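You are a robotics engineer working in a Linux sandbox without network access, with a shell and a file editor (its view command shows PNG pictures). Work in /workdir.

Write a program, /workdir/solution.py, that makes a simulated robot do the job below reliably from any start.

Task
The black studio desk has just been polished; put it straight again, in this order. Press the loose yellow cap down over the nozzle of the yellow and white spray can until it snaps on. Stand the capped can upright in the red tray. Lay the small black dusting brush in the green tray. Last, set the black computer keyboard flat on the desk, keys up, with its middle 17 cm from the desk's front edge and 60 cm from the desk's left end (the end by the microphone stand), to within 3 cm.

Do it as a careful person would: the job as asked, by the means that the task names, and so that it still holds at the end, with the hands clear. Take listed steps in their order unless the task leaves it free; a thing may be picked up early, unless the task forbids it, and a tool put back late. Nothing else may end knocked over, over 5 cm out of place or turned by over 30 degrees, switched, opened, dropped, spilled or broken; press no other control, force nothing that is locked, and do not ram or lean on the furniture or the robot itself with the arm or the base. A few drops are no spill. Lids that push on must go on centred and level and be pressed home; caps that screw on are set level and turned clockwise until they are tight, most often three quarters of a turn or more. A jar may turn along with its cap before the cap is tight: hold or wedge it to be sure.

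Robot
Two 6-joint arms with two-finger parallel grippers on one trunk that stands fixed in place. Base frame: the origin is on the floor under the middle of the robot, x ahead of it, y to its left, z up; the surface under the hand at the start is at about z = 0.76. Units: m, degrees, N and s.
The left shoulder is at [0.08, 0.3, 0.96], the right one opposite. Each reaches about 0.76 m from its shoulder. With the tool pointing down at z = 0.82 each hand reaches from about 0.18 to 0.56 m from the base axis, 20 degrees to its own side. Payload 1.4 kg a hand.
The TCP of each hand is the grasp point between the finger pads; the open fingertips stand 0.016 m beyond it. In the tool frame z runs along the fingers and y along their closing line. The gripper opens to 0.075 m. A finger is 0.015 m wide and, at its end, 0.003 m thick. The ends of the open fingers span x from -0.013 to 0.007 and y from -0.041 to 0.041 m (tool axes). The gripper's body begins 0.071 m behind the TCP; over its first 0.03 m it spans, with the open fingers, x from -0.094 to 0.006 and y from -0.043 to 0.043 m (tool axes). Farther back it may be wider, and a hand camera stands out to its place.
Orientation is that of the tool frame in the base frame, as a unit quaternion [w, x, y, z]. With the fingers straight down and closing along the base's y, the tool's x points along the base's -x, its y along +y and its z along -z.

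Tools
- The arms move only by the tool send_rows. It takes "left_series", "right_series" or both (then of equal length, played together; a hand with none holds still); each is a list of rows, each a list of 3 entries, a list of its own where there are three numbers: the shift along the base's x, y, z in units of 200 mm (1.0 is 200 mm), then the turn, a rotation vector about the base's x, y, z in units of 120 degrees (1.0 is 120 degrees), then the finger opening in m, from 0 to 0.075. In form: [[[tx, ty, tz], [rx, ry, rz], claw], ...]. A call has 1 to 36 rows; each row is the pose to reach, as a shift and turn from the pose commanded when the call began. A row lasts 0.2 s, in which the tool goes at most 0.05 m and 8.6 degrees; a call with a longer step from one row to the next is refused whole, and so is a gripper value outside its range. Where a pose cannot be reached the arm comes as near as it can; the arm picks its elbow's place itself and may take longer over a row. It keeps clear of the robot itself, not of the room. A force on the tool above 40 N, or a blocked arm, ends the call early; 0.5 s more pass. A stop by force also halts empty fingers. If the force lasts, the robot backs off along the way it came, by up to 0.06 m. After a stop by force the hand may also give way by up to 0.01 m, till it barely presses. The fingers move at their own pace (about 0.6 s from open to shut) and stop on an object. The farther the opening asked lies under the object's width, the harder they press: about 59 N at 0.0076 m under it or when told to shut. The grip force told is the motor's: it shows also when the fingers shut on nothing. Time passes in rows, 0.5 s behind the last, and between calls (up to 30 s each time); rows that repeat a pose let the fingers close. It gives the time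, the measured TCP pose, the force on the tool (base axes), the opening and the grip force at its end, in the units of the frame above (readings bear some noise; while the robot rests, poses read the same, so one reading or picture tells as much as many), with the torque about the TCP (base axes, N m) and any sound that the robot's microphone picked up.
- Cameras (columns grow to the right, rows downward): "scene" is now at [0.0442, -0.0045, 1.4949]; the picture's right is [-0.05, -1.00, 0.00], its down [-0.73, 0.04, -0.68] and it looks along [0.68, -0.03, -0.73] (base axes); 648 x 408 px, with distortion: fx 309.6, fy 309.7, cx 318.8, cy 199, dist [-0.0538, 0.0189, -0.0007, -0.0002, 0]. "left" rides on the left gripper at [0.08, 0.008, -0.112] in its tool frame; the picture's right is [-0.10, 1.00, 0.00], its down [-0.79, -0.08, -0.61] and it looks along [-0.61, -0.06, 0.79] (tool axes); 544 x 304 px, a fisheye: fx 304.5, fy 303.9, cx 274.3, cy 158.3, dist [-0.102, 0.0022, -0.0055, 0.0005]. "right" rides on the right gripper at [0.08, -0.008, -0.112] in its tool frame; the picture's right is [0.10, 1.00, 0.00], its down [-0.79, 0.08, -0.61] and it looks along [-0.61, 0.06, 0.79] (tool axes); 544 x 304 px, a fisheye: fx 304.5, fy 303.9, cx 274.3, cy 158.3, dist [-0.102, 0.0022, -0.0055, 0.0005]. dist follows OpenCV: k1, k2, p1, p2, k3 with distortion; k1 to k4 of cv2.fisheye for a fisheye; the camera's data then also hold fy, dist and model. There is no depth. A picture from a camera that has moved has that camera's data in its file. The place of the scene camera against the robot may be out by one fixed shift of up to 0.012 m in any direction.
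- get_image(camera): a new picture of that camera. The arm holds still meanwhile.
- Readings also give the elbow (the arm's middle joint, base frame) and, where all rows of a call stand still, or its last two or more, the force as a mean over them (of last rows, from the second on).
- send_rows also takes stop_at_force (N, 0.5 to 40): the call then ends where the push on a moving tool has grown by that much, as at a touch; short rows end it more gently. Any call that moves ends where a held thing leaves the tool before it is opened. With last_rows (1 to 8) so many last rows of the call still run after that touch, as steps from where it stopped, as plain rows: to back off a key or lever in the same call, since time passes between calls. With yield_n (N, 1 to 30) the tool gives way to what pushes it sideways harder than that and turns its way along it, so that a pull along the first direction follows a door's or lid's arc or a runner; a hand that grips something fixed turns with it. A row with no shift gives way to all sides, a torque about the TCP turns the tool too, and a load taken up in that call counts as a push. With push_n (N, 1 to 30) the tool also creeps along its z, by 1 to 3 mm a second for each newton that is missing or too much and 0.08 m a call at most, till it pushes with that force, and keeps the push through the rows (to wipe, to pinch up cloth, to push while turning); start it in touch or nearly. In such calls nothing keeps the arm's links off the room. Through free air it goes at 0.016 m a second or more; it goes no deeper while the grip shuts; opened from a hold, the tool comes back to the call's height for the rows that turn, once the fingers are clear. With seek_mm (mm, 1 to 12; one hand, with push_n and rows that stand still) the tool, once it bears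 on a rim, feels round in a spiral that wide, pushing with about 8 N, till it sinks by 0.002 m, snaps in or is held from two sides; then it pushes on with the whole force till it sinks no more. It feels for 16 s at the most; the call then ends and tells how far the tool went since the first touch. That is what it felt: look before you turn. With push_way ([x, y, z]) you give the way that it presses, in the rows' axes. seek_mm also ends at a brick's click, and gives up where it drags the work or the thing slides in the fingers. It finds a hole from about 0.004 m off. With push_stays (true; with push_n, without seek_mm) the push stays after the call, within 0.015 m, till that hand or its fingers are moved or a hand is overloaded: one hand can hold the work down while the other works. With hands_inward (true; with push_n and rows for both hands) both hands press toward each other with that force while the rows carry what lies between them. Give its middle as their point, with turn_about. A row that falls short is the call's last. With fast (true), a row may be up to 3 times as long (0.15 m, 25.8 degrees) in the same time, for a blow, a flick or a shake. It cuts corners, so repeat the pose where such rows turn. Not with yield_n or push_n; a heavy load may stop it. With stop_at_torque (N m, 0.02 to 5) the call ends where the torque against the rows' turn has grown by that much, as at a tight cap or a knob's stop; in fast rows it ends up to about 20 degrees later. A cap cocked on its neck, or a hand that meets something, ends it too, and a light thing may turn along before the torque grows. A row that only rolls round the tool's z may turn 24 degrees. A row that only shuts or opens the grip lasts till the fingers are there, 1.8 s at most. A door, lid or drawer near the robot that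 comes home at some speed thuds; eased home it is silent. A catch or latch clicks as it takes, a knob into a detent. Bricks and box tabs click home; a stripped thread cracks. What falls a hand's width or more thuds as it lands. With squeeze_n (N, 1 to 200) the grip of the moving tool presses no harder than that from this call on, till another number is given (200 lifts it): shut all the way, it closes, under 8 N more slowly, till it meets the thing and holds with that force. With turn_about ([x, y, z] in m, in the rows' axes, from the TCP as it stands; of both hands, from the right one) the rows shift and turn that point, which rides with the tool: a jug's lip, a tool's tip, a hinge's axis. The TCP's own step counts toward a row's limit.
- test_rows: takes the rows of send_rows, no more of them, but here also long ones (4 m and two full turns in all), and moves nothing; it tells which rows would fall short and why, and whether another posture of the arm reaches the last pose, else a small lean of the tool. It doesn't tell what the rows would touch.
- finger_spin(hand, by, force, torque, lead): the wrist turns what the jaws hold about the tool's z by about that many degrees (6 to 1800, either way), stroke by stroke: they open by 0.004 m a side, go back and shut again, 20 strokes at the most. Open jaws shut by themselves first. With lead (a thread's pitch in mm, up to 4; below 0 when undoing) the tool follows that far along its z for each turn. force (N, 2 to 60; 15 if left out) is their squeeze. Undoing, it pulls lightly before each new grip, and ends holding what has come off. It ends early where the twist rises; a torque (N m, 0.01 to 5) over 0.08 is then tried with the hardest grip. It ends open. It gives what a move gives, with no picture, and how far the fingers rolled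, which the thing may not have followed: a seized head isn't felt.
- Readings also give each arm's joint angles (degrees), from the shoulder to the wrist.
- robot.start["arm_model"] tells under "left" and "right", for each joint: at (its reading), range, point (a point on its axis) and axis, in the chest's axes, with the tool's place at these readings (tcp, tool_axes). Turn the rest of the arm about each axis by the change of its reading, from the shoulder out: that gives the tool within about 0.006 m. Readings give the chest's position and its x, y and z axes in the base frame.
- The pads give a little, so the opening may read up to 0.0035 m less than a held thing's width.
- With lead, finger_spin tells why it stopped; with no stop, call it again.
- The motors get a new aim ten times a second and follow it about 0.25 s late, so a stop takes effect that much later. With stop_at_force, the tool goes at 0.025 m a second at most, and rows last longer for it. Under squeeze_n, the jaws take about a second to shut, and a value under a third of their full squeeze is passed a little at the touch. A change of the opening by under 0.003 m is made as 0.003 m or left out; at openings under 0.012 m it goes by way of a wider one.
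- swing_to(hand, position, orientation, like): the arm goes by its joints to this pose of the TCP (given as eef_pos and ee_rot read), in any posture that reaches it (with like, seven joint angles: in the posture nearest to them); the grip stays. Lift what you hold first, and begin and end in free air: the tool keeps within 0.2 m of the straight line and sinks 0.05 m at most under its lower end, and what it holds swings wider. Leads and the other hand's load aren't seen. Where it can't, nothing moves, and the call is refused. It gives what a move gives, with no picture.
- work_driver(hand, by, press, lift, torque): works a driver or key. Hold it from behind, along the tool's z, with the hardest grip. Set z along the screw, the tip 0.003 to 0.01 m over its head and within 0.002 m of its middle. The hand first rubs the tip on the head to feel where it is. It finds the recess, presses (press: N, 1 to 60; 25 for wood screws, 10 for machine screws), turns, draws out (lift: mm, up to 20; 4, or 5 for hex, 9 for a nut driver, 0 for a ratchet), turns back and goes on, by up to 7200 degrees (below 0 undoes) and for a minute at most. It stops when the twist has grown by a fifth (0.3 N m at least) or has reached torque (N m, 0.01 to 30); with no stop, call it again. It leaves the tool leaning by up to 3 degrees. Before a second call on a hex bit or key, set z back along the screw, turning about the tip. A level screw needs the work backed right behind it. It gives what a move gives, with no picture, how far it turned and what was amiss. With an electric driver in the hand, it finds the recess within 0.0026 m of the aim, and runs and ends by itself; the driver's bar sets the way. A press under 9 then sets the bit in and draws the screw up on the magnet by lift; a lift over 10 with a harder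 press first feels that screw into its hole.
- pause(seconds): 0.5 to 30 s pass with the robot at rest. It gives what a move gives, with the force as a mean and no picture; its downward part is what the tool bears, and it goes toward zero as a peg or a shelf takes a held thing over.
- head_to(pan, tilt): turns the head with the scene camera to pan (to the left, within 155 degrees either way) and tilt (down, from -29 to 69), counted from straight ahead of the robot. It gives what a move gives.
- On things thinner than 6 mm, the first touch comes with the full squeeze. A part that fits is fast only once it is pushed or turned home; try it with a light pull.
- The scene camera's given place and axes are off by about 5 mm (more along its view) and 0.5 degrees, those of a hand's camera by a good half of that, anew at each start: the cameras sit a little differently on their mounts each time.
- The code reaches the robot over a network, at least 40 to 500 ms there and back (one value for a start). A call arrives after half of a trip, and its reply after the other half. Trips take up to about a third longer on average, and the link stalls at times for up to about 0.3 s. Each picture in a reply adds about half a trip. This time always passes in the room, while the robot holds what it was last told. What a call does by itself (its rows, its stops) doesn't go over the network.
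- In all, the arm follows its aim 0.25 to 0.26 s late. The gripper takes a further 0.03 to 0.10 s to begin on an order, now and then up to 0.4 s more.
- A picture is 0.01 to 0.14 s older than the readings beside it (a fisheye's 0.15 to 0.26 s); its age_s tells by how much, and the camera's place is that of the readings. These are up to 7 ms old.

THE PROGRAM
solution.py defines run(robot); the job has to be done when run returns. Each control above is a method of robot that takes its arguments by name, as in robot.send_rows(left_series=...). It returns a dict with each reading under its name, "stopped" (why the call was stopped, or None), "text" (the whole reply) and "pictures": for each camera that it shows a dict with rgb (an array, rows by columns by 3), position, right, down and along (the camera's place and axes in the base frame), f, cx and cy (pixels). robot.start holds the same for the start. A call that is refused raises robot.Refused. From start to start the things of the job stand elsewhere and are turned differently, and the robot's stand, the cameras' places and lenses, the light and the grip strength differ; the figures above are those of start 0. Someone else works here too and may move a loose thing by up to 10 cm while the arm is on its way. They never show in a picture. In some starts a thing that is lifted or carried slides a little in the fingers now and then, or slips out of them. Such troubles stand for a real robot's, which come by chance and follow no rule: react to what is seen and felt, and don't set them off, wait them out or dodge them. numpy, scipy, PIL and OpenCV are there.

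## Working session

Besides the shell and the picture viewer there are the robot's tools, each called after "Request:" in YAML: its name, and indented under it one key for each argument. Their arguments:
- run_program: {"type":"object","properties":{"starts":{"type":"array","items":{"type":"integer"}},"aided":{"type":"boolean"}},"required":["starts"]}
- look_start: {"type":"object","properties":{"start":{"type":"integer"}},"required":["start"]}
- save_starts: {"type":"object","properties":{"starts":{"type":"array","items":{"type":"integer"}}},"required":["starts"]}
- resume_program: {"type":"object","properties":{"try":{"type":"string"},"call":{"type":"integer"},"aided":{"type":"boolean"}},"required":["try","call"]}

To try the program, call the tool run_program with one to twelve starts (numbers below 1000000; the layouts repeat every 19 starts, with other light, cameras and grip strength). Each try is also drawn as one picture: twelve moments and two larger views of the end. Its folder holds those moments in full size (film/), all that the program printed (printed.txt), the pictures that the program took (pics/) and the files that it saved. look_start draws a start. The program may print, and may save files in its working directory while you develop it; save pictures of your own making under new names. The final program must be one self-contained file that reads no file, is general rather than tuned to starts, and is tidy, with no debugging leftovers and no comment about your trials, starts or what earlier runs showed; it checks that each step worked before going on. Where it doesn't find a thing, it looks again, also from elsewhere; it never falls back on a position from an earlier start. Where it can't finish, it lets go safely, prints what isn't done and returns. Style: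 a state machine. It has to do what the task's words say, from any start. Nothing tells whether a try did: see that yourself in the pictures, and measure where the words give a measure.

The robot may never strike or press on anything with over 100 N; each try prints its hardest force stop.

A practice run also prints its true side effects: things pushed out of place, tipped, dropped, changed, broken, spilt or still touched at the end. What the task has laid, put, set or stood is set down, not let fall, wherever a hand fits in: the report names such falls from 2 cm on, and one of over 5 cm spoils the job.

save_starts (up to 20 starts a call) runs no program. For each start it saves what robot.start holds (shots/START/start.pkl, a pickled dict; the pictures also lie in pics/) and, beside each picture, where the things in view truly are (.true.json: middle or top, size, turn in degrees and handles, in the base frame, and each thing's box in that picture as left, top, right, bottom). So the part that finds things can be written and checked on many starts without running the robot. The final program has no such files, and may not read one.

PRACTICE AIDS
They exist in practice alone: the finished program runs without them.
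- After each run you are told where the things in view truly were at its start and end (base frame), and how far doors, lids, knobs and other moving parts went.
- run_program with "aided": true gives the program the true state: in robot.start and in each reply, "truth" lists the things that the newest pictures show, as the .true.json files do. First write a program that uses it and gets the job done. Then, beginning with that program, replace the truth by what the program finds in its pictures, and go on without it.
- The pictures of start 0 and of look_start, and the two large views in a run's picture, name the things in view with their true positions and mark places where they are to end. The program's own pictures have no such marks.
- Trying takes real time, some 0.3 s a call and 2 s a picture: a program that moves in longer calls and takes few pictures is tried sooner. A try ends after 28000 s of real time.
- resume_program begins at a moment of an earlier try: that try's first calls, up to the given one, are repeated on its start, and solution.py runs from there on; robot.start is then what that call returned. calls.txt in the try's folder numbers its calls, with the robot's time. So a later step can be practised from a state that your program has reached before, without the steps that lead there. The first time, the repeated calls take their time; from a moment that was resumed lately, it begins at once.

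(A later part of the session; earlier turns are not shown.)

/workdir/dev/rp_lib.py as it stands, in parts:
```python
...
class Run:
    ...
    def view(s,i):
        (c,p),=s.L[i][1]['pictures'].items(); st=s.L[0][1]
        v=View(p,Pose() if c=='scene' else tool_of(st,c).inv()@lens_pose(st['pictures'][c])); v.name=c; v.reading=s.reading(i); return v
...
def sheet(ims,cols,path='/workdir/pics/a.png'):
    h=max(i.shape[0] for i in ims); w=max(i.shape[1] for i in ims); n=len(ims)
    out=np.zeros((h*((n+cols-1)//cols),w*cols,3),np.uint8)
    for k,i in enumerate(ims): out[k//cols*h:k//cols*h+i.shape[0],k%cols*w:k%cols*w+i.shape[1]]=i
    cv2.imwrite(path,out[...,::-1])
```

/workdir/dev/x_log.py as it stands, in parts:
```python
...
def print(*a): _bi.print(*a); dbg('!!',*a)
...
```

```bash
cd /workdir/dev && sed -n 1,440p p8_job.py
```

```text
# ---------------------------------------------------------------- the job

KEYBOARD_GOAL = np.array([0.17, -0.60, 0.0])  # in the desk's frame
KEYBOARD_WITHIN = (0.018, 0.025)  # at first, and when more pushes do not better it
TOWARD_TRAYS, TOWARD_CORNER = (-10, 55), (38, 52)  # the head's pan and tilt
SQUEEZE, PRESSING_SQUEEZE = 25, 45  # N
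MOST_PRESS, MOST_PUSH = 38, 20  # N
MOST_STRAIN = 21  # degrees
MOST_SLIDE = 0.012  # of a thing in the fingers, before it is taken anew
PRESS_RADIUS = 0.45  # farther from its base than this, the arm gives way before it presses hard enough
DESK_PITCHES = (-35, 50)  # between which the hand keeps clear of the desk while it holds the cap there
BRUSH_GRIP, BRUSH_PLAY = 0.024, 0.02  # how high it is gripped, and how much wider than it the fingers open
TIP_HEIGHT = 0.005  # of the fingertips above the desk when they push
RUN_UP = 0.028  # from where they begin to the keyboard
MOST_ASKEW = 0.2  # radians by which pushes may turn it
CAN_WEIGHT = 2.0  # N, roughly
SHAPES = {"can": Can(), "capped can": CappedCan(), "cap": Cap(), "fallen cap": FallenCap(),
          "brush": UprightBrush(), "laid brush": LaidBrush(), "tufts": Tufts(), "keyboard": Keyboard(),
          "red tray": Tray(0.092, 0.072, "red"), "green tray": Tray(0.112, 0.072, "green"), "desk": Desk()}
TRAYS = ("red tray", "green tray")

Stroke = collections.namedtuple("Stroke", "start way length slope")


def pushing_postures(way):
    """Poses of the shut hand, with its fingertips at the origin, in which they alone would meet a
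    low thing that lies along `way`. Each comes with its cost and with how steeply to bear down."""
    points, postures = hand_skin(0.0), []
    for facing, back, lean in itertools.product(range(0, 360, 30), (25, 15, 6, -4, -14), range(-40, 41, 10)):
        tilt = turn(np.radians(lean) * way) @ turn(-np.radians(back) * np.cross(UP, way))
        axes = tilt @ tool_axes(heading(way) + facing)
        ahead, height = points @ axes.T @ way, points @ axes[2]
        tip = height.min()
        height = height - tip
        front = ahead[height < 0.004].max()
        overhang = np.degrees(np.arctan2(ahead - front, height)[(height > 0.004) & (height < 0.04)].max())
        if overhang < 22 and height[points[:, 2] < -0.06].min() > 0.035:
            cost = max(overhang + 5, 0) + 0.1 * abs(lean) + 0.1 * abs(back)
            postures.append((cost, Pose(-front * way - tip * UP, axes), 0.12 if overhang > 3 else 0.08))
    return sorted(postures, key=lambda posture: posture[0])


class Hold:
    """What the right hand holds: its pose in the tool's frame, its width, and where it stood before."""

    def __init__(self, name, pose, width, taken_from):
        self.name, self.pose, self.width, self.taken_from = name, pose, width, taken_from
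        self.pose_at_first, self.setbacks = pose, 0

    @property
    def slide(self):
        """How far the fingers have moved on the thing."""
        return np.linalg.norm(self.pose.inv().p - self.pose_at_first.inv().p)

    def count_as_level_at(self, pitch):
        """For a fallen cap, gripped at its middle: it is to be set down with the hand at this pitch."""
        self.pose = Pose(FallenCap.height / 2 * UP, tool_axes(0, pitch)).inv()


class Job:
    """A state machine: each state is a method that does one step, checks it and names the next.
    A step that fails leads by way of `back_off` to `survey`, which sees what is left to do."""

    def __init__(self, robot):
        self.link = Link(robot)
        self.right, self.left = Arm(self.link, "right"), Arm(self.link, "left")
        self.head = Head(self.link, (self.right, self.left))
        self.room = Room()
        self.hold, self.cap_has_fallen = None, False
        self.chosen, self.failed = [], []
        self.press_radius, self.tip_trim, self.keyboard_is_heavy = PRESS_RADIUS, 0.0, False
        self.visits = collections.Counter()
        self.undone = ["cap not pressed on", "can not in the red tray", "brush not in the green tray",
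                       "keyboard not in its place"]

    def run(self):
        state = "clear_view"
        while state != "end":
            self.visits[state] += 1
            if self.visits[state] > {"survey": 40, "back_off": 20, "shift_keyboard": 12}.get(state, 8):
                state = "give_up"
            self.chosen = []
            try:
                state = getattr(self, state)()
            except Trouble as trouble:
                print(f"{state}: {trouble}")
                self.failed += self.chosen
                state = "end" if state == "give_up" else "back_off"
        print("Not done: " + "; ".join(self.undone) if self.undone else "The desk is put straight.")

    # ------------------------------------------------------------ looking

    @property
    def held(self):
        return self.hold.name if self.hold else None

    @property
    def holds_fallen_cap(self):
        return self.held == "cap" and self.cap_has_fallen

    def look(self):
        """Updates the room, the right hand's error and the pose of what it holds from new pictures."""
        arm, room = self.right, self.room
        scene, hand = views = self.head.view(TOWARD_TRAYS), arm.view()
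        if self.hold:
            room[self.held].pose = hand.pose @ self.hold.pose
            if self.held == "cap" and not self.cap_has_fallen:
                room["cap"].shape = Cap(Cap.propped if self.cap_is_propped() else Cap.pinched)
            if not self.cap_is_propped():
                room.follow_slide(self.held, hand)
        room.measure(views, self.held, loose=0.0015 if arm.usual else 0.02)
        evidence = sum(room[name].in_sight(hand) * room[name].support(hand) for name in room.small)
        if room.agreement(hand) > AGREES_AT_ALL and (arm.usual or evidence > 0.4):
            arm.learn(hand)
            self.head.learn(scene)
        if self.hold and room.shows(self.held, views):
            self.hold.pose = hand.pose.inv() @ room[self.held].pose
        elif self.hold:
            room[self.held].pose = hand.pose @ self.hold.pose
        return views

    def cap_is_propped(self):
        """Whether the held cap is over the can's collar, where the fingers no longer flatten it."""
        taken_from_can = self.hold.taken_from.p[2] > DESK_Z + 0.1
        return self.held == "cap" and self.right.width - self.hold.width > (-0.002 if taken_from_can else 0.002)

    def see(self, *names):
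        """Makes sure that these things, and what is held, are in place, and that no other has gone."""
        if self.hold and not self.holds():
            raise Trouble(f"the {self.held} has slipped out")
        views = self.look()
        if self.hold and self.room[self.held].shape.is_round:
            names += (self.held,)
        for name in self.room.small:
            if self.room.lacks(name, views) or (name in names and not self.room.shows(name, views)):
                raise Trouble(f"the {name} is not where it should be")
        if self.room.agreement(views[-1]) <= AGREES_AT_ALL:
            raise Trouble("the hand is not where it should be")

    def find_desk(self):
        """Finds the desk's corner and the keyboard, and measures them in one picture. The desk
        is sought again once the keyboard is known, which may jut out and pass for its edge."""
        room, corner = self.room, (on_desk(0.32, 0.85), (0.17, 0.22), 4.0)
        for direction in (TOWARD_CORNER, (48, 48), (28, 55)):
            views = [self.head.view(direction)]
            if (room.find("desk", SHAPES["desk"], views, *corner)
                    and room.find("keyboard", SHAPES["keyboard"], views, room["desk"].pose @ Pose([0.17, -0.55, 0]),
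                                  (0.18, 0.3), 50.0)
                    and room.find("desk", SHAPES["desk"], views, *corner)):
                room.refine(views, ["desk", "keyboard"], loose=0.02)
                return

    def tie_corner_view(self):
        """Fits the view of the desk's corner to the small things, whose places the hand has seen."""
        view = self.head.view(TOWARD_CORNER)
        self.room.line_up(view)
        self.room.refine([view], self.room.small, loose=0.0005)
        self.head.learn(view)

    def find_things(self, views):
        """Searches for the small things that are not yet known; returns whether all are."""
        room = self.room
        area = room["desk"].pose @ Pose([0.18, -1.03, 0]), (0.165, 0.32)
        if "can" not in room:
            room.find("can", SHAPES["capped can"], views, *area)
            if "can" not in room or self.cap_likeness(views) < 0.8:
                room.find("can", SHAPES["can"], views, *area)
        if "cap" not in room and not self.cap_is_on():
            if room.find("cap", SHAPES["cap"], views, *area) and self.cap_has_fallen:
                room["cap"].shape = SHAPES["fallen cap"]
        for name in TRAYS:
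            if name not in room:
                room.find_tray(name, SHAPES[name], views, *area)
        if not self.brush_is_plain():
            self.find_brush(views)
        if self.held != "can" and self.spare_in("red tray", "can") > -0.008:
            room["can"].pose.p[2] = DESK_Z + Tray.floor
        return (all(name in room for name in ("can", *TRAYS)) and ("cap" in room or self.cap_is_on())
                and self.brush_is_plain())

    def find_brush(self, views):
        """Searches the green tray in the scene camera's picture, where its floor does not shine,
        and then the desk, where the best match of all looks counts."""
        room = self.room
        matches = [room["brush"]] if "brush" in room else []
        for kind in ("tufts", "laid brush") if "green tray" in room else ():
            if room.find("brush", SHAPES[kind], views[:1], room["green tray"].pose.shifted(Tray.floor * UP), 0.024, 32):
                room["brush"].merit = 1.0
                return
        area = room["desk"].pose @ Pose([0.145, -1.03, 0]), (0.14, 0.32)
        matches += [room.match("brush", SHAPES[kind], views, *area) for kind in ("brush", "tufts")]
        room.keep("brush", *matches)

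    def brush_is_plain(self):
        """Whether its match is better than shadows and streaks on the desk can give."""
        return "brush" in self.room and self.room["brush"].merit > 0.87

    def cap_likeness(self, views):
        top = self.room["can"].pose.p + Can.seat * UP
        return max(search(view, SHAPES["cap"], view.free, top, 0.009, []).merit for view in views)

    def cap_is_on(self):
        return "can" in self.room and isinstance(self.room["can"].shape, CappedCan)

    def spare_in(self, tray, name):
        """How far a thing keeps inside a tray's walls; negative if it is not inside."""
        if tray not in self.room or name not in self.room:
            return -1.0
        tray, thing = self.room[tray], self.room[name]
        solid = thing.shape.solid
        return tray.shape.spare(tray.pose.local(thing.pose.apply(solid[solid[:, 2] < 0.01])))

    def keyboard_off(self):
        """The way from the keyboard's middle to its place."""
        return (self.room["desk"].pose.apply(KEYBOARD_GOAL) - self.room["keyboard"].pose.p) * [1, 1, 0]

    # ------------------------------------------------------------ planning and moving

    def clearance(self, arm, pose, ignore=(), opening=None, over_desk=True):
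        """How far the hand, and what it holds, keep from other things at this pose."""
        points = hand_skin(max(arm.claw, round(arm.width, 2)) if opening is None else opening)
        if self.hold and arm is self.right:
            points = np.vstack([points, self.hold.pose.apply(self.room[self.held].shape.skin)])
            ignore = (self.held, *ignore)
        points = np.vstack([pose.apply(points), arm.wrist(pose).apply(WRIST_SKIN)])
        return min(self.room.clearance(points, ignore), points[:, 2].min() - DESK_Z + 0.01 if over_desk else 1.0)

    def has_room(self, arm, poses, slack, margin, working_on, opening=None):
        """Whether the hand reaches the poses with this slack, and keeps this margin from other things."""
        return all(arm.slack(pose) > slack for pose in poses) and all(
            self.clearance(arm, pose, (working_on,), opening) > margin for pose in poses)

    def route(self, arm, goal, high=False):
        """A way from the hand's aim to the goal that keeps clear of everything, or None. The ways
        tried are the direct one, then ever higher ones, some drawn toward the base, and last
        those on which the wrist eases as it rises."""
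        start, level_only = arm.aim, self.held and arm is self.right and not self.holds_fallen_cap
        ends = [(pose.p, self.clearance(arm, pose)) for pose in (start, goal)]

        def is_clear(pose):
            margin = min(0.02, *(there + 0.2 * np.linalg.norm(pose.p - end) for end, there in ends))
            return self.clearance(arm, pose) > margin - 0.002 and arm.slack(pose) > 0

        low = itertools.product(max(start.p[2], goal.p[2]) + np.array([0, 0.03, 0.07]), (0, 0.09), [0])
        ways = [] if high else [(None, 0, 0), *low]
        ways += [(1.01, 0, 0), (1.03, 0.1, 0), (1.05, 0.3, 0), (0.97, 0, 0), (0.93, 0, 0), (0.89, 0, 0)]
        ways += [] if level_only else itertools.product((1.01, 0.93), [0], (0.3, 0.6, 1.0))
        for z, drawn_in, ease in ways:
            a, b = (arm.raised(arm.eased(pose, ease), z, drawn_in) if z else pose for pose in (start, goal))
            path = line(a, b, 0.03) if level_only else arm.sweep(a, b)
            if path and z:
                path = line(start, a, 0.03) + path + line(b, goal, 0.03)
            if path and all(map(is_clear, path)):
                return path
        return None

    def go_to_best(self, arm, options, what, high=False):
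        """Options are (cost, poses). Travels to the first pose of the cheapest one that can be
        reached and followed, and returns that option. What has gone wrong before comes last."""
        def rank(option):
            return sum(np.linalg.norm(option[1][0].minus(pose) * [1, 1, 1, 0.1, 0.1, 0.1]) < 0.015
                       for pose in self.failed), option[0]

        for option in sorted(options, key=rank)[:20]:
            path = self.route(arm, option[1][0], high)
            if path and arm.can_follow(path + option[1][1:]):
                self.chosen = [option[1][0]]
                arm.follow(path)
                return option
        raise Trouble(f"no clear way to {what}")

    def step_clear(self, arm):
        """A short step to where the hand has most room, and its joints most slack."""
        least, options = min(self.clearance(arm, arm.aim), 0.01) - 0.003, []
        for way, rise in itertools.product(range(0, 360, 45), (0.2, 1.0, 6.0)):
            path = line(arm.aim, arm.aim.shifted(0.04 * unit(level(way) + rise * UP)), 0.012)
            room, slack = np.array([min(self.clearance(arm, pose), 0.06) for pose in path]), arm.slack(path[-1])
            if room.min() > least and slack > 0:
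                options.append((-(room / np.arange(1, len(path) + 1)).sum() - 0.002 * min(slack, 20), path))
        for _, path in sorted(options, key=lambda option: option[0]):
            if arm.can_follow(path):
                arm.follow(path)
                return

    def park(self, arm):
        """Takes a hand over everything to its own side, out of the scene camera's way."""
        if arm is self.left:
            goals = [arm.polar(90, 0.26, 1.0)]
        elif self.hold:
            z = DESK_Z + 0.27 - self.room[self.held].shape.height
            goals = [self.carrying(arm.polar(bearing, radius, z).p, bearing)
                     for radius in (0.3, 0.36, 0.42) for bearing in (-30, -45, -60)]
        else:
            goals = [arm.polar(-30, 0.3, 1.0, pitch) for pitch in (0, 10)]
        for _ in range(4):
            if min(np.linalg.norm(goal.p - arm.pose.p) for goal in goals) < 0.03:
                return
            try:
                self.go_to_best(arm, [(0, [goal]) for goal in goals if arm.slack(goal) > 2], "the side", high=True)
            except Trouble:
                self.step_clear(arm)
        raise Trouble("no clear way to the side")

    def carrying(self, p, yaw):
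        """The tool's pose that puts the held thing, level, at this place."""
        return Pose(p, about_z(yaw)) @ self.hold.pose.inv()

    def close_on(self, name, width):
        """Shuts the right hand on a thing, which then lies midway between the fingers."""
        arm = self.right
        arm.grip(0.0, 7, squeeze_n=SQUEEZE)
        if abs(arm.width - width) > 0.007:
            raise Trouble(f"the fingers did not shut on the {name}")
        thing, tool = self.room[name], arm.pose
        place = Pose(thing.pose.p, about_z(heading(np.cross(tool.R[:, 1], UP))))
        self.hold = Hold(name, tool.inv() @ place, arm.width, place)
        self.hold.pose.p[1] -= self.hold.pose.apply((thing.shape.height - 0.015) * UP)[1]

    def holds(self):
        return self.hold is not None and abs(self.right.width - self.hold.width) < 0.008

    def set_down(self, place):
        """Lowers the held thing till something bears it; returns how far above the place it stays."""
        arm, goal = self.right, self.carrying(place.p, place.yaw)
        drift = arm.drift
        for pose in line(arm.aim, goal.shifted(0.002 * UP), 0.005):
            arm.move(pose, free=pose.p[2] > goal.p[2] + 0.011 and arm.missed[2] > -0.003)
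            if arm.missed[2] < -0.008:
                arm.aim, arm.drift = arm.pose, drift
                break
        else:
            arm.move(goal.shifted(-0.002 * UP), 0.004, force=-3 * UP, free=False)
        return arm.pose.p[2] - goal.p[2]

    def release(self, opening=OPEN):
        """Opens the right hand and draws it off along its fingers."""
        arm = self.right
        if self.hold:
            rest = arm.pose @ self.hold.pose
            self.room[self.held].pose, self.hold = Pose(rest.p, about_z(rest.yaw)), None
        arm.move(arm.pose, force=(0, 0, 0), free=False)
        arm.grip(opening, 4)
        ways = [arm.aim @ Pose([0, 0, -back]) for back in (0.06, 0.05, 0.04, 0.03)]
        away = next((pose for pose in ways if arm.slack(pose) > 0), arm.raised(arm.aim, arm.aim.p[2] + 0.05))
        arm.move(away, 0.015)

    # ------------------------------------------------------------ states

    def clear_view(self):
        for arm in (self.right, self.left):
            arm.move(arm.polar(0, 0.3, 0.96))
        return "survey"

    def survey(self):
        """With the arms aside, finds everything afresh and picks the first step that is left."""
        room, arm = self.room, self.right
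        self.park(self.right)
        self.park(self.left)
        room.forget()
        if self.hold:
            room.things[self.held] = Thing(room.earlier[self.held].shape, arm.pose @ self.hold.pose)
        self.find_desk()
        view = self.head.view(TOWARD_TRAYS)
        complete = self.find_things([view])
        room.refine([view], [name for name in room.small if name != self.held], loose=0.02)
        if self.held == "can":
            return "stand_can" if self.cap_is_on() else "put_down"
        if self.held == "cap":
            return "put_down" if self.cap_has_fallen else "bring_cap"
        if self.hold:
            return "lay_brush"
        if arm.usual and TOWARD_CORNER not in self.head.errors:
            self.tie_corner_view()
            self.find_desk()
        for bearing in (28, 5, 48):
            if complete and arm.usual:
                break
            arm.grip(OPEN, 1)
            self.go_to_best(arm, [(0, [arm.polar(bearing, 0.28, 1.02, 12)])], "a look at the desk")
            complete = self.find_things(self.look())
        self.link.heard_snap = self.link.heard_snap and (self.cap_is_on() or "can" not in room)
        within = KEYBOARD_WITHIN[self.visits["shift_keyboard"] > 4]
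        steps = [("take_cap", "cap not pressed on", self.link.heard_snap),
                 ("take_can", "can not in the red tray", self.spare_in("red tray", "can") > -0.008),
                 ("take_brush", "brush not in the green tray", self.spare_in("green tray", "brush") > -0.004),
                 ("shift_keyboard", "keyboard not in its place",
                  "keyboard" in room and np.linalg.norm(self.keyboard_off()) < within)]
        self.undone = [text for _, text, done in steps if not done]
        return next((state for state, _, done in steps if not done), "finish")

    def grasp_at(self, name, point, yaw, pitch):
        """A list with the way to take a thing at this point from this direction; empty if there is none."""
        arm, grasp = self.right, Pose(point, tool_axes(yaw, pitch))
        poses = [grasp @ Pose([0, 0, -back]) for back in (0.065, 0.03, 0.0)] + [grasp.shifted(0.045 * UP)]
        room = min(self.clearance(arm, pose, (name,), OPEN) for pose in poses)
        if room > 0.004 and min(arm.slack(pose) for pose in poses[::2]) > 4:
            return [(0.15 * abs(wrap(yaw - arm.bearing(point))) + 1500 * max(0.025 - room, 0), poses)]
        return []

    def round_grasps(self, name, height, pitches, later=()):
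        """Ways to take a round thing at this height, at pitches that also reach the later places."""
        arm, point, options = self.right, self.room[name].pose.p + height * UP, []
        for pitch in pitches:
            slack = min([arm.slack(Pose(p + 0.02 * level(arm.bearing(p)), tool_axes(arm.bearing(p), pitch)))
                         for p in later], default=20)
            for off in range(-70, 71, 10) if slack > 4 else ():
                options += [(cost + pitch + 2 * max(8 - slack, 0), poses)
                            for cost, poses in self.grasp_at(name, point, arm.bearing(point) + off, pitch)]
        return options

    def grasps_by_cap(self, name):
        later = [self.room["red tray"].pose.p + 0.245 * UP, self.room["can"].pose.p + 0.245 * UP]
        return self.round_grasps(name, self.room[name].shape.height - 0.022, range(20, 51, 5), later)

    def approach(self, name, poses):
        """From the first of the poses, brings the open hand to the third, following the thing as
        the hand's camera shows it. Returns False if it is not about where it was planned for."""
        arm, planned = self.right, self.room[name].pose
        for pose in poses[1:3]:
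            self.see(name)
            now = self.room[name].pose
            turned = 0.0 if self.room[name].shape.is_round else wrap(now.yaw - planned.yaw, 180)
            if np.linalg.norm(now.p - planned.p) > 0.015 or abs(turned) > 10:
                return False
            goal = Pose(now.p, about_z(turned)) @ pose.shifted(-planned.p)
            aside = goal @ Pose([0, 0, goal.local(arm.aim.p)[2]])
            if np.linalg.norm(aside.p - arm.pose.p) > 0.004:
                arm.move(aside)
            arm.settle(goal, 0.0025, 0.012)
        self.see(name)
        return np.linalg.norm(self.room[name].pose.p - now.p) < 0.006

    def take(self, name, grasps, opening, width):
        """Grips a thing by the best of the grasps. Returns False if it has been moved meanwhile."""
        arm = self.right
        arm.grip(opening, 2)
        _, poses = self.go_to_best(arm, grasps, f"the {name}")
        try:
```

```bash
cd /workdir/dev && sed -n 441,864p p8_job.py
```

```text
            arrived = self.approach(name, poses)
        except Trouble:
            arm.move(poses[0])
            raise
        if not arrived:
            arm.move(poses[0])
            return False
        self.close_on(name, width)
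        return True

    def lift(self, height):
        """Lifts the held thing. Returns False if it has slid so far that it was set down again."""
        self.right.move(self.right.aim.shifted(height * UP), 0.012)
        self.see()
        if self.hold.slide > MOST_SLIDE:
            self.set_back()
        return self.hold is not None

    def set_back(self):
        """Sets what has just been lifted straight down, and lets go of it."""
        now = self.room[self.held].pose
        self.set_down(Pose([*now.p[:2], self.hold.taken_from.p[2]], about_z(now.yaw)))
        self.release()

    def hindrance(self, can, cap, margin=0.0):
        """With can and cap on these spots, by how far the can is too far out for pressing, or in the way."""
        arm = self.right
        aside = off_segment(can, cap, cap - 0.2 * level(arm.bearing(cap)))
        radius = np.hypot(*(can - arm.base)[:2])
        return max(radius + margin - self.press_radius, 0) + max(0.11 + margin / 2 - aside, 0)

    def fetch_can(self):
        """Takes the bare can by its body, to stand it where the cap can be pressed on."""
        if not self.take("can", self.round_grasps("can", 0.142, (40, 45, 50, 55, 60)), OPEN, 2 * Can.radius):
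            return "survey"
        return "put_down" if self.lift(0.025) else "survey"

    def take_cap(self):
        room, on_can = self.room, self.cap_is_on()
        if on_can:
            place = room["can"].pose
            room.things.update(can=Thing(SHAPES["can"], place), cap=Thing(SHAPES["cap"], place.shifted(Can.seat * UP)))
        elif self.hindrance(room["can"].pose.p, room["cap"].pose.p) > 0 and self.visits["fetch_can"] < 4:
            return "fetch_can"
        elif self.cap_has_fallen:
            return "inspect_cap"
        if not self.take("cap", self.grasps_by_cap("cap"), OPEN, Cap.pinched):
            return "survey"
        if on_can:
            return "seat_cap"
        return "bring_cap" if self.lift(0.04) else "survey"

    def inspect_cap(self):
        """Looks at a fallen cap from near by, and again till one of its ends faces the camera."""
        arm, room = self.right, self.room
        arm.grip(OPEN, 1)
        for _ in range(3):
            cap = room["cap"]
            lying, options = cap.shape is CAP_ON_SIDE, []
            for off, pitch in itertools.product(range(-100, 101, 10), (10, 20, 30)):
                yaw = arm.bearing(cap.pose.p) + off
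                pose = Pose(cap.pose.p + 0.03 * UP, tool_axes(yaw, pitch)) @ Pose([0, 0, -0.08])
                if self.has_room(arm, [pose], 4, 0.015, None):
                    cost = abs(wrap(yaw - cap.pose.yaw, 180)) - pitch if lying else 0.3 * abs(off) + abs(pitch - 20)
                    options.append((cost, [pose]))
            self.go_to_best(arm, options, "a look at the cap")
            cap.shape = SHAPES["fallen cap"]
            view = self.look()[-1]
            room.tell_how_cap_lies(view)
            cap = room["cap"]
            end_on = cap.shape.is_round or abs(unit(cap.pose.local(view.lens.p))[0]) > 0.5
            if end_on and cap.in_sight(view) > 0.6 and cap.support(view) > 0.8:
                self.cap_has_fallen = not isinstance(cap.shape, Cap)
                return "turn_cap" if self.cap_has_fallen else "take_cap"
        raise Trouble("it is not plain how the cap lies")

    def turn_cap(self):
        """Takes a toppled cap so that swinging the hand turns it as far toward upright as can be."""
        arm, cap, grasps = self.right, self.room["cap"], []
        middle, (back, ahead) = cap.pose.p + cap.shape.height / 2 * UP, DESK_PITCHES
        if cap.shape is CAP_ON_SIDE:
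            ways = [(cap.pose.yaw + 180, back), (cap.pose.yaw, ahead)]
        else:
            ways = itertools.product(arm.bearing(middle) + np.arange(-80, 81, 20), DESK_PITCHES)
        for (yaw, last), swing in itertools.product(ways, range(0, ahead - back + 1, 5)):
            grasps += [(cost - 2 * swing, poses)
                       for cost, poses in self.grasp_at("cap", middle, yaw, last - np.sign(last) * swing)]
        if not self.take("cap", grasps, OPEN, Cap.pinched):
            return "survey"
        top, cap.shape = arm.pose.R.T @ cap.pose.R @ cap.shape.top, SHAPES["fallen cap"]
        self.hold.count_as_level_at(max(DESK_PITCHES, key=lambda pitch: tool_axes(0, pitch)[2] @ top))
        arm.move(arm.aim.shifted(0.045 * UP), 0.012)
        return "put_down"

    def over_can(self, height, yaw):
        return self.carrying(self.room["can"].pose.p + height * UP, yaw)

    def bring_cap(self):
        """Brings the cap over the can and down over its nozzle."""
        arm, room, hover = self.right, self.room, Can.height + 0.014
        planned, options = room["can"].pose.p, []
        if np.hypot(*(planned - arm.base)[:2]) > self.press_radius + 0.03 and self.visits["fetch_can"] < 4:
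            return "put_down"
        for off in range(-30, 31, 10):
            yaw = arm.bearing(planned) + off
            poses = [self.over_can(height, yaw) for height in (hover, Can.seat)]
            poses.insert(0, poses[0].shifted(-0.06 * level(yaw)))
            if self.has_room(arm, poses, 0, 0.008, "can"):
                options.append((abs(off), poses, yaw))
        *_, yaw = self.go_to_best(arm, options, "the can")
        self.see("can")
        arm.settle(self.over_can(hover, yaw), 0.003)
        self.see("can")
        arm.settle(self.over_can(Can.seat + 0.016, yaw), 0.002, 0.008)
        return "seat_cap"

    def seat_cap(self):
        """Sets the cap, centred and level, on the can's shoulder."""
        arm, room = self.right, self.room
        yaw = (arm.pose @ self.hold.pose).yaw
        for _ in range(4):
            self.see("can")
            miss = room["cap"].pose.p - room["can"].pose.p - Can.seat * UP
            if self.link.heard_snap or (np.hypot(*miss[:2]) < 0.003 and miss[2] < 0.005 and room["cap"].pose.tilt < 4):
                return "press_cap"
            if np.hypot(*miss[:2]) > 0.012:
                raise Trouble("the can is not under the cap")
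            if miss[2] < 0.01:
                arm.move(arm.pose.shifted(0.012 * UP), 0.006, force=(0, 0, 0))
                self.see("can")
            arm.settle(self.over_can(Can.seat + 0.01, yaw), 0.0012)
            arm.move(self.over_can(Can.seat, yaw), 0.005, force=-2 * UP, free=False)
        raise Trouble("the cap does not sit squarely on the can")

    def press_cap(self):
        """Presses straight down, harder step by step, till the cap is heard to snap."""
        arm, room = self.right, self.room
        arm.grip(0.0, 3, squeeze_n=PRESSING_SQUEEZE)
        rest, drift = Pose(arm.pose.p, arm.aim.R), arm.drift
        with contextlib.suppress(Trouble):
            for force in range(4, MOST_PRESS + 1, 2):
                arm.move(rest, force=-force * UP, free=False)
                if self.link.heard_snap or np.hypot(*arm.missed[:2]) > 0.009 or arm.missed[2] > 0.014:
                    break
                arm.bear_on(-UP)
            pressed, leaning = arm.force, arm.drift - drift
            for share in (0.6, 0.3, 0.0):
                arm.drift = drift + share * leaning
                arm.move(rest.shifted(-0.002 * UP), force=share * pressed, free=False)
        arm.drift = drift
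        if not self.link.heard_snap:
            self.press_radius = max(self.press_radius - 0.04, 0.37)
            arm.grip(0.0, 3, squeeze_n=SQUEEZE)
            arm.move(arm.pose.shifted(0.02 * UP), 0.006)
            self.see("can")
            arm.move(self.over_can(Can.height + 0.014, (arm.pose @ self.hold.pose).yaw), 0.01)
            return "bring_cap"
        self.see("can")
        place = Pose(room["can"].pose.p, about_z(room.things.pop("cap").pose.yaw))
        room.things["can"] = Thing(SHAPES["capped can"], place)
        self.hold = Hold("can", arm.pose.inv() @ place, arm.width, place)
        return "lift_can"

    def take_can(self):
        return "lift_can" if self.take("can", self.grasps_by_cap("can"), OPEN, 2 * Cap.radius) else "survey"

    def lift_can(self):
        """Lifts the can by its cap, which proves the cap fast. If it stays behind again and again, it is not."""
        arm, place = self.right, self.hold.taken_from
        arm.settle(self.carrying(place.p + 0.014 * UP, place.yaw), 0.004, 0.004, force=CAN_WEIGHT * UP)
        self.see()
        if self.room["can"].pose.p[2] < DESK_Z + 0.005:
            self.link.heard_snap = self.visits["lift_can"] < 3
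            self.set_back()
            return "survey"
        return "stand_can" if self.lift(0.031) else "survey"

    def stand_can(self):
        bearing = self.right.bearing(self.room["red tray"].pose.p)
        return self.put_in("red tray", [bearing + off for off in (15, 25, 5, 35, -5, -15)], OPEN)

    def put_in(self, tray, yaws, opening):
        """Carries the held thing over a tray, centres it there by sight, and sets it down."""
        arm, room, name = self.right, self.room, self.held
        planned, options = room[tray].pose, []
        for cost, yaw in enumerate(yaws):
            poses = [self.carrying(planned.p + height * UP, yaw) for height in (0.045, Tray.floor)]
            if self.has_room(arm, poses, 0, 0.004, tray):
                options.append((cost, poses, yaw - planned.yaw))
        *_, turned = self.go_to_best(arm, options, f"the {tray}")

        def place(height, along):
            yaw = planned.yaw + wrap(room[tray].pose.yaw - planned.yaw, 180) + turned
            return Pose(room[tray].pose.p + height * UP + along * level(yaw), about_z(yaw))

        for along in (0.0, -0.005, 0.005):
            for _ in range(4):
                self.see(tray)
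                goal = place(Tray.height + 0.007, along)
                if np.linalg.norm((room[name].pose.p - goal.p) * [1, 1, 0.3]) < 0.0025 and room[name].pose.tilt < 3:
                    break
                arm.settle(self.carrying(goal.p, goal.yaw), 0.002)
            if self.set_down(place(Tray.floor, along)) < 0.005:
                self.release(opening)
                return "survey"
            arm.move(arm.pose.shifted(0.022 * UP), 0.008, force=(0, 0, 0))
        self.hold.setbacks += 2
        raise Trouble(f"the {name} does not go down into the {tray} as it is held")

    def brush_grasps(self, opening):
        """Ways to take the brush from either end, at pitches that also reach the green tray."""
        arm, brush, tray = self.right, self.room["brush"].pose, self.room["green tray"].pose
        pitches = [pitch for pitch in (0, 10, 20, 30, 40)
                   if arm.slack(Pose(tray.p + 0.08 * UP, tool_axes(wrap(tray.yaw, 180), pitch))) >= 3]
        ends, rolls, options = (brush.yaw, brush.yaw + 180), (0, -12, 12, -20, 20), []
        for pitch, yaw, roll, along in itertools.product(pitches, ends, rolls, (0, -0.015, -0.03)):
            grasp = Pose(brush.p + BRUSH_GRIP * UP + along * level(yaw),
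                         turn(np.radians(roll) * level(yaw)) @ tool_axes(yaw, pitch))
            poses = [grasp @ Pose([0.025, 0, -0.055]), grasp @ Pose([0, 0, -0.03]), grasp, grasp.shifted(0.05 * UP)]
            room = min(self.clearance(arm, pose, ("brush",), opening) for pose in poses)
            if room > 0.004 and min(arm.slack(pose) for pose in poses[::2]) > 4:
                options.append((0.4 * abs(pitch - 28) + abs(roll) - 400 * along + 1500 * max(0.022 - room, 0)
                                + 0.05 * abs(wrap(yaw - arm.bearing(brush.p))), poses))
        return options

    def take_brush(self):
        room = self.room
        if isinstance(room["brush"].shape, Tufts):
            self.right.grip(OPEN, 1)
            self.go_to_best(self.right, [(cost, poses[:1]) for cost, poses in self.brush_grasps(0.03)], "the brush")
            room.tell_how_brush_lies(self.look()[-1])
        brush = room["brush"]
        opening = brush.shape.width + BRUSH_PLAY
        if not self.take("brush", self.brush_grasps(opening), opening, brush.shape.width):
            return "survey"
        if abs(wrap(self.hold.taken_from.yaw - brush.pose.yaw)) > 90:  # taken from its other end
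            brush.shape = FALLEN_BRUSHES.get(-brush.shape.roll, brush.shape)
        return "lay_brush" if self.lift(0.045) else "survey"

    def lay_brush(self):
        return self.put_in("green tray", [wrap(self.room["green tray"].pose.yaw, 180)], self.hold.width + BRUSH_PLAY)

    def strokes(self, side, length):
        """Ways for the shut left fingertips to push the keyboard along `side` of its own frame.
        A push off its middle turns it, and is cut short before it would be too far askew."""
        arm, keyboard = self.left, self.room["keyboard"]
        way, across = keyboard.pose.R @ side, keyboard.pose.R @ np.cross(UP, side)
        half, breadth = abs(keyboard.shape.high @ side), abs(keyboard.shape.high @ np.cross(UP, side))
        askew = np.radians(wrap(keyboard.pose.yaw - self.room["desk"].pose.yaw, 180))
        shares = (0.65, 0.8) if self.keyboard_is_heavy and breadth > half else (0, 0.15, 0.35, 0.65)
        postures, options = pushing_postures(way), []
        for offset in np.unique(np.outer((-breadth, breadth), shares)):
            rate, run, found = -offset / (0.04 + half ** 2 + offset ** 2), length, []
            if offset and abs(askew + rate * length) >= MOST_ASKEW:
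                run = (np.sign(rate) * MOST_ASKEW - askew) / rate
            tips = keyboard.pose.p - (half + RUN_UP) * way + offset * across + TIP_HEIGHT * UP
            for cost, posture, slope in postures if run > 0.3 * length else ():
                start = posture.shifted(tips)
                poses = [start.shifted(0.06 * UP), start, start.shifted((RUN_UP + run + 0.02) * way)]
                if len(found) < 3 and self.has_room(arm, poses, 4, 0.008, "keyboard", 0.0):
                    cost += 2 * abs(np.degrees(askew + rate * run)) + 20 * (1 - run / length)
                    found.append((cost, poses, Stroke(start, way, run, slope)))
            options += found
        return options

    def next_strokes(self):
        """Strokes along the keyboard's length while that is needed and possible, else across it."""
        off = self.keyboard_off() @ self.room["keyboard"].pose.R
        for axis in (1, 0):
            if abs(off[axis]) > 0.011:
                options = self.strokes(np.sign(off[axis]) * np.eye(3)[axis], abs(off[axis]))
                if options:
                    return options
        return []

    def reach_keyboard(self):
        """Brings the left fingertips over the start of a stroke; returns the stroke, or None if
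        the keyboard is no longer where it was."""
        arm, room = self.left, self.room
        planned = room["keyboard"].pose
        *_, stroke = self.go_to_best(arm, self.next_strokes(), "the keyboard")
        arm.settle(stroke.start.shifted(0.045 * UP), 0.004)
        view = self.head.view(TOWARD_CORNER)
        there = search(view, SHAPES["keyboard"], view.free, planned.p, 0.008, [planned.yaw])
        if there.in_sight < 0.4 and there.likeness > 0.6:  # the arm hides it
            return stroke
        room.find("keyboard", SHAPES["keyboard"], [view], planned, 0.12, 40.0)
        room.refine([view], ["keyboard"], loose=0.02)
        moved = room["keyboard"].pose.apply(planned.local(stroke.start.p)) - stroke.start.p
        return stroke if np.linalg.norm(moved) < 0.01 else None

    def feel_desk(self, touching):
        """Lowers the left fingertips lightly onto the desk; returns how far above this pose they meet it."""
        arm = self.left
        arm.settle(touching.shifted(0.012 * UP), 0.003, 0.012)
        for depth in (-0.003, 0.001, 0.005, 0.009):
            arm.move(touching.shifted(-depth * UP), 0.004, force=-3 * UP, free=False)
            if arm.read("ft_force")[2] > 10:
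                break
        above, arm.aim = arm.pose.p[2] - touching.p[2], arm.pose
        arm.move(touching.shifted(0.012 * UP), force=(0, 0, 0))
        return above if abs(above) < 0.008 else 0.0

    def shift_keyboard(self):
        """One straight push, along the keyboard's length or across it. Where it begins in front
        of the desk, so that its height cannot be felt, the fingertips come in on a slant."""
        arm = self.left
        arm.grip(0.0, 3, squeeze_n=20)
        stroke = self.reach_keyboard()
        if stroke is None:
            return "survey"
        if self.room["desk"].pose.local(stroke.start.apply([0, 0, 0.016]))[0] > 0.012:
            above, slant = self.feel_desk(stroke.start.shifted(-TIP_HEIGHT * UP)), 0.0
        else:
            above, slant = self.tip_trim, 0.006
        start = stroke.start.shifted(above * UP)
        arm.settle(start.shifted(slant * UP), 0.0022, 0.012)
        self.push(stroke._replace(start=start), slant)
        return "survey"

    def push(self, stroke, slant):
        arm, (start, way, length, slope) = self.left, stroke
        pushing, drift = unit(way - slope * UP), arm.drift
        force, touched, gone, gained = 0.0, None, 0.0, 0.0
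        try:
            for _ in range(80):
                left = 1.0 if touched is None else length - (gone - touched)
                if left < 0.005:
                    return
                stride = 0.007 if touched is None else 0.01 if gained > 0.003 else 0.004
                ahead = gone + min(stride, 0.003 + 0.6 * left)
                lifted = slant * max(1 - ahead / RUN_UP, 0.0)
                arm.move(start.shifted(ahead * way + lifted * UP), 0.007, force=force * pushing, free=False)
                gained = (arm.pose.p - start.p) @ way - gone
                gone += gained
                self.check_push(force, touched is None and gone > RUN_UP + 0.023)
                force = max(force + 0.7 * arm.bear_on(pushing, sticks=True), force + 1.0 if gained < 0.001 else 0.0)
                if touched is None and force > 2.2:
                    touched = gone
        finally:
            arm.drift, arm.force, arm.aim = drift, np.zeros(3), start.shifted(gone * way)
            arm.move(start.shifted(max(gone - 0.018, 0.0) * way + 0.004 * UP), 0.008)
            arm.move(arm.aim.shifted(0.05 * UP))

    def check_push(self, force, missed):
        """Ends a push that goes wrong, and sets the next one up otherwise."""
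        arm = self.left
        if missed or arm.missed[2] < -0.007 or arm.read("ft_force")[2] > 18:
            self.tip_trim = max(self.tip_trim - 0.002, -0.002)
            raise Trouble("the fingertips ride over the keyboard's edge")
        if force > MOST_PUSH or arm.strain > MOST_STRAIN or arm.missed[2] > 0.006:
            self.tip_trim, self.keyboard_is_heavy = min(self.tip_trim + 0.002, 0.004), True
            raise Trouble("the keyboard does not give way")

    def back_off(self):
        """Brings the right hand clear of what it was at, with what it still holds."""
        arm = self.right
        if self.held == "cap" and self.link.heard_snap:
            self.release()
        if self.holds():
            self.hold.setbacks += 1
            if self.holds_fallen_cap:
                self.hold.count_as_level_at(20)
            with contextlib.suppress(Trouble):
                arm.move(arm.raised(arm.pose, min(arm.pose.p[2] + 0.04, 1.02)), 0.012, force=np.maximum(arm.force, 0))
            return "survey" if self.hold.setbacks < 3 else "put_down" if self.hold.setbacks < 6 else "give_up"
        if self.hold or arm.claw < 0.04:
            self.cap_has_fallen |= not self.link.heard_snap
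            self.room.things.pop(self.held, None)
            self.hold = None
            self.release()
        return "survey"

    def free_spots(self):
        """Places on the desk for the held thing, as options. A bare can goes where it is best capped."""
        arm, room, options = self.right, self.room, []
        here = (arm.pose @ self.hold.pose).p
        spots = room["desk"].pose.apply(lattice(np.arange(0.06, 0.25, 0.02), np.arange(-1.16, -0.76, 0.02), 0))
        for spot, off in itertools.product(spots, (85, -85, 0) if self.holds_fallen_cap else (0,)):
            place = Pose(spot, about_z(arm.bearing(spot) + off))
            poses = [self.carrying(spot + height * UP, place.yaw) for height in (0.035, 0.0)]
            clear = self.clearance(arm, poses[1], opening=OPEN, over_desk=False)
            if clear > 0.012 and min(arm.slack(poses[1] @ Pose([0, 0, -back])) for back in (0.05, 0.0)) > 0:
                cost = np.hypot(*(spot - here)[:2]) + 5 * max(0.035 - clear, 0)
                if self.held == "can" and "cap" in room:
                    cost += 10 * self.hindrance(spot, room["cap"].pose.p, 0.03)
                    cost += 1.5 * max(0.34 - np.hypot(*(spot - arm.base)[:2]), 0)
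                elif self.held == "cap" and "can" in room:
                    cost += 10 * self.hindrance(room["can"].pose.p, spot, 0.03) - 0.002 * abs(off)
                options.append((cost, poses, place))
        return options

    def put_down(self):
        """Sets the held thing down on a free spot of the desk, by feel if it may have slid unseen."""
        arm, by_feel = self.right, self.hold.setbacks >= 3 or self.holds_fallen_cap
        *_, place = self.go_to_best(arm, self.free_spots(), "a free spot")
        if not by_feel:
            self.see()
        arm.settle(self.carrying(place.p + 0.03 * UP, place.yaw), 0.004, 0.008)
        if self.set_down(place.shifted(-0.004 * by_feel * UP)) > (0.032 if by_feel else 0.008):
            raise Trouble(f"the {self.held} does not come down on the desk")
        self.release()
        return "survey"

    def finish(self):
        self.park(self.right)
        return "end"

    def give_up(self):
        """Lets go of what is held, on a free spot or else on the desk below, and clears the hands away."""
        if self.holds():
            with contextlib.suppress(Trouble):
                self.put_down()
        if self.holds():
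            below = self.right.pose @ self.hold.pose
            self.set_down(on_desk(max(below.p[0], self.hold.taken_from.p[0]), below.p[1], below.yaw))
            self.release()
        self.park(self.right)
        self.park(self.left)
        return "end"


def run(robot):
    Job(robot).run()
```

```bash
cd /workdir/runs/050_start64 && ls; ls pics | tail -30; sed -n 226,248p calls.txt | cut -c1-260; cat printed.txt | tail; cat /workdir/dev/rp_lib.py | head -60
```

```text
calls.txt
film
film.png
log.pkl
log.txt
moves.pkl
pics
printed.txt
solution.py
state.pkl
216_right.json
216_right.png
219_scene.json
219_scene.png
220_right.json
220_right.png
223_scene.json
223_scene.png
224_right.json
224_right.png
227_scene.json
227_scene.png
228_right.json
228_right.png
243_scene.json
243_scene.png
245_scene.json
245_scene.png
254_scene.json
254_scene.png
258_scene.json
258_scene.png
260_scene.json
260_scene.png
267_scene.json
267_scene.png
314_scene.json
314_scene.png
316_scene.json
316_scene.png
226 309.4 s send_rows
227 319.9 s test_rows
228 325.5 s send_rows
229 326.6 s send_rows
230 327.8 s send_rows
231 328.9 s send_rows
232 330.7 s head_to
233 331.0 s get_image
234 333.1 s send_rows
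235 333.6 s test_rows
236 339.8 s send_rows
237 340.0 s get_image
238 343.0 s head_to
239 343.2 s get_image
240 345.7 s send_rows
241 355.3 s test_rows
242 359.8 s send_rows
243 361.0 s send_rows
244 362.8 s head_to
245 363.0 s get_image
246 365.1 s send_rows
247 366.7 s send_rows
248 368.0 s send_rows
put_down: the right arm was hindered: stopped in row 4 (right hand): the held thing left the tool; the commanded pose is now the measured one
take_cap: the cap is not where it should be
shift_keyboard: the left hand is held up
The desk is put straight.
from lib import *
SH={'LaidBrush':LaidBrush(),'FallenCap':FallenCap(),'TurnedCapTrue':CAP_ON_HEAD,'TurnedCapFalse':CAP_ON_SIDE,'Can':Can(),'CappedCan':CappedCan(),'Cap':Cap(),'Brush':UprightBrush(),'UprightBrush':UprightBrush(),'Tufts':Tufts(),'Brush90':Brush(90),'Brush-90':Brush(-90),'Brush180':Brush(180),'Keyboard':Keyboard(),'Desk':Desk()}
def things_of(st):
    return {n:Thing(SH[k] if k!='Tray' else Tray(0.092,0.072,'red') if n[0]=='r' else Tray(0.112,0.072,'green'),Pose(p,R)) for n,(k,p,R) in st[3].items()}
class Run:
    def __init__(s,run):
        s.d=glob.glob(f'/workdir/runs/{run}*')[0]; s.L=pickle.load(open(s.d+'/log.pkl','rb')); s.S=pickle.load(open(s.d+'/state.pkl','rb'))
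    def state(s,i): return [x for x in s.S if x[0]==i][0]
    def reading(s,i): return next(r for t,r in s.L[i::-1] if 'left_eef_pos' in r)
    def view(s,i):
        (c,p),=s.L[i][1]['pictures'].items(); st=s.L[0][1]
        v=View(p,Pose() if c=='scene' else tool_of(st,c).inv()@lens_pose(st['pictures'][c])); v.name=c; v.reading=s.reading(i); return v
    def views(s,st):
        idx=[k for k in range(1,st[0]+1) if s.L[k][0]=='get_image'][-len(st[2]):]
        vs=[s.view(k) for k in idx]
        for v,(p,R) in zip(vs,st[2]): v.pose=Pose(p,R); mask_robot(v,s.L)
        return vs
def sheet(ims,cols,path='/workdir/pics/a.png'):
    h=max(i.shape[0] for i in ims); w=max(i.shape[1] for i in ims); n=len(ims)
    out=np.zeros((h*((n+cols-1)//cols),w*cols,3),np.uint8)
    for k,i in enumerate(ims): out[k//cols*h:k//cols*h+i.shape[0],k%cols*w:k%cols*w+i.shape[1]]=i
    cv2.imwrite(path,out[...,::-1])
```

```bash
cd /workdir/dev && cat > t128.py <<'E'
from rp_lib import *
r=Run('050_start64')
for i in (228,229,230,231,234,242,243,246):
    print(i, r.L[i][0]); t=r.L[i][1]['text']
    print('\n'.join(l for l in t.splitlines() if l.startswith('left') or not l.startswith(('right','chest','head')))[:700])
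ims=[r.view(i) for i in (233,245)]
a=[list(r.L[i][1]['pictures'].values())[0]['rgb'] for i in (233,245)]
sheet(a,2)
E
python t128.py | cut -c1-200 | head -120
```

```text
228 send_rows
time_s: 325.5
left_eef_pos: [0.5252, 0.6094, 0.8359]
left_ee_rot: [0.188, -0.463, 0.847, -0.179]
left_ft_force: [3.3, 4.4, -0.4]
left_ft_torque: [-0.01, 0.04, -0.04]
left_grip_width: 0.0
left_grasp_force: 0.1
left_joint angles: [-42.2, 76.3, 0.0, 19.6, 66.6, 65.2, 19.1]
left_elbow: [0.265, 0.4861, 1.0231]
left joints allow a turn about the tool's z of: [40.0, -100.0]
229 send_rows
time_s: 326.6
left_eef_pos: [0.531, 0.6122, 0.8347]
left_ee_rot: [0.206, -0.461, 0.845, -0.174]
left_ft_force: [-8.1, -7.7, -0.7]
left_ft_torque: [0.02, -0.1, -0.06]
left_grip_width: 0.0
left_grasp_force: 0.0
left_joint angles: [-42.0, 72.3, 0.0, 28.2, 59.6, 65.3, 19.6]
left_elbow: [0.262, 0.4821, 1.0401]
left joints allow a turn about the tool's z of: [140.0, -100.0]
230 send_rows
time_s: 327.8
left_eef_pos: [0.527, 0.6088, 0.8206]
left_ee_rot: [0.192, -0.467, 0.845, -0.177]
left_ft_force: [-3.4, -4.0, -0.2]
left_ft_torque: [-0.02, -0.11, -0.01]
left_grip_width: 0.0
left_grasp_force: 0.0
left_joint angles: [-42.0, 73.1, 0.0, 29.5, 59.2, 65.4, 19.9]
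left_elbow: [0.2631, 0.4819, 1.0371]
left joints allow a turn about the tool's z of: [140.0, -100.0]
231 send_rows
time_s: 328.9
left_eef_pos: [0.5304, 0.612, 0.8294]
left_ee_rot: [0.198, -0.463, 0.846, -0.174]
left_ft_force: [7.4, 6.8, -0.9]
left_ft_torque: [-0.06, 0.04, -0.01]
left_grip_width: 0.0
left_grasp_force: 0.1
left_joint angles: [-41.9, 75.7, 0.0, 22.4, 63.0, 65.6, 19.6]
left_elbow: [0.2649, 0.484, 1.0249]
left joints allow a turn about the tool's z of: [140.0, -100.0]
234 send_rows
time_s: 333.1
left_eef_pos: [0.5344, 0.6177, 0.805]
left_ee_rot: [0.221, -0.458, 0.845, -0.168]
left_ft_force: [-0.8, -0.5, 1.3]
left_ft_torque: [-0.02, 0.01, 0.0]
left_grip_width: 0.0
left_grasp_force: 0.1
left_joint angles: [-42.1, 72.0, 0.0, 35.7, 50.6, 65.5, 19.5]
left_elbow: [0.261, 0.482, 1.0419]
left joints allow a turn about the tool's z of: [140.0, -100.0]
242 send_rows
time_s: 359.8
left_eef_pos: [0.5289, 0.6101, 0.8471]
left_ee_rot: [0.148, -0.664, 0.699, -0.222]
left_ft_force: [-6.0, -5.6, 0.6]
left_ft_torque: [-0.04, 0.04, -0.09]
left_grip_width: 0.0
left_grasp_force: 0.1
left_joint angles: [-43.8, 67.1, 0.0, 38.1, 56.5, 64.6, 47.5]
left_elbow: [0.2499, 0.482, 1.063]
left joints allow a turn about the tool's z of: [170.0, -70.0]
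243 send_rows
time_s: 361.0
left_eef_pos: [0.5292, 0.611, 0.8261]
left_ee_rot: [0.147, -0.667, 0.697, -0.22]
left_ft_force: [4.8, 4.9, -0.1]
left_ft_torque: [-0.06, 0.05, -0.07]
left_grip_width: 0.0
left_grasp_force: 0.0
left_joint angles: [-43.8, 68.1, 0.0, 40.9, 52.8, 64.9, 47.8]
left_elbow: [0.2508, 0.4832, 1.059]
left joints allow a turn about the tool's z of: [170.0, -70.0]
246 send_rows
time_s: 365.1
left_eef_pos: [0.5288, 0.6109, 0.7895]
left_ee_rot: [0.147, -0.667, 0.697, -0.22]
left_ft_force: [5.0, 5.5, 1.0]
left_ft_torque: [-0.06, 0.07, -0.07]
left_grip_width: 0.0
left_grasp_force: 0.1
left_joint angles: [-43.8, 70.2, 0.0, 45.1, 46.4, 64.9, 47.8]
left_elbow: [0.2541, 0.4861, 1.049]
left joints allow a turn about the tool's z of: [170.0, -70.0]
```

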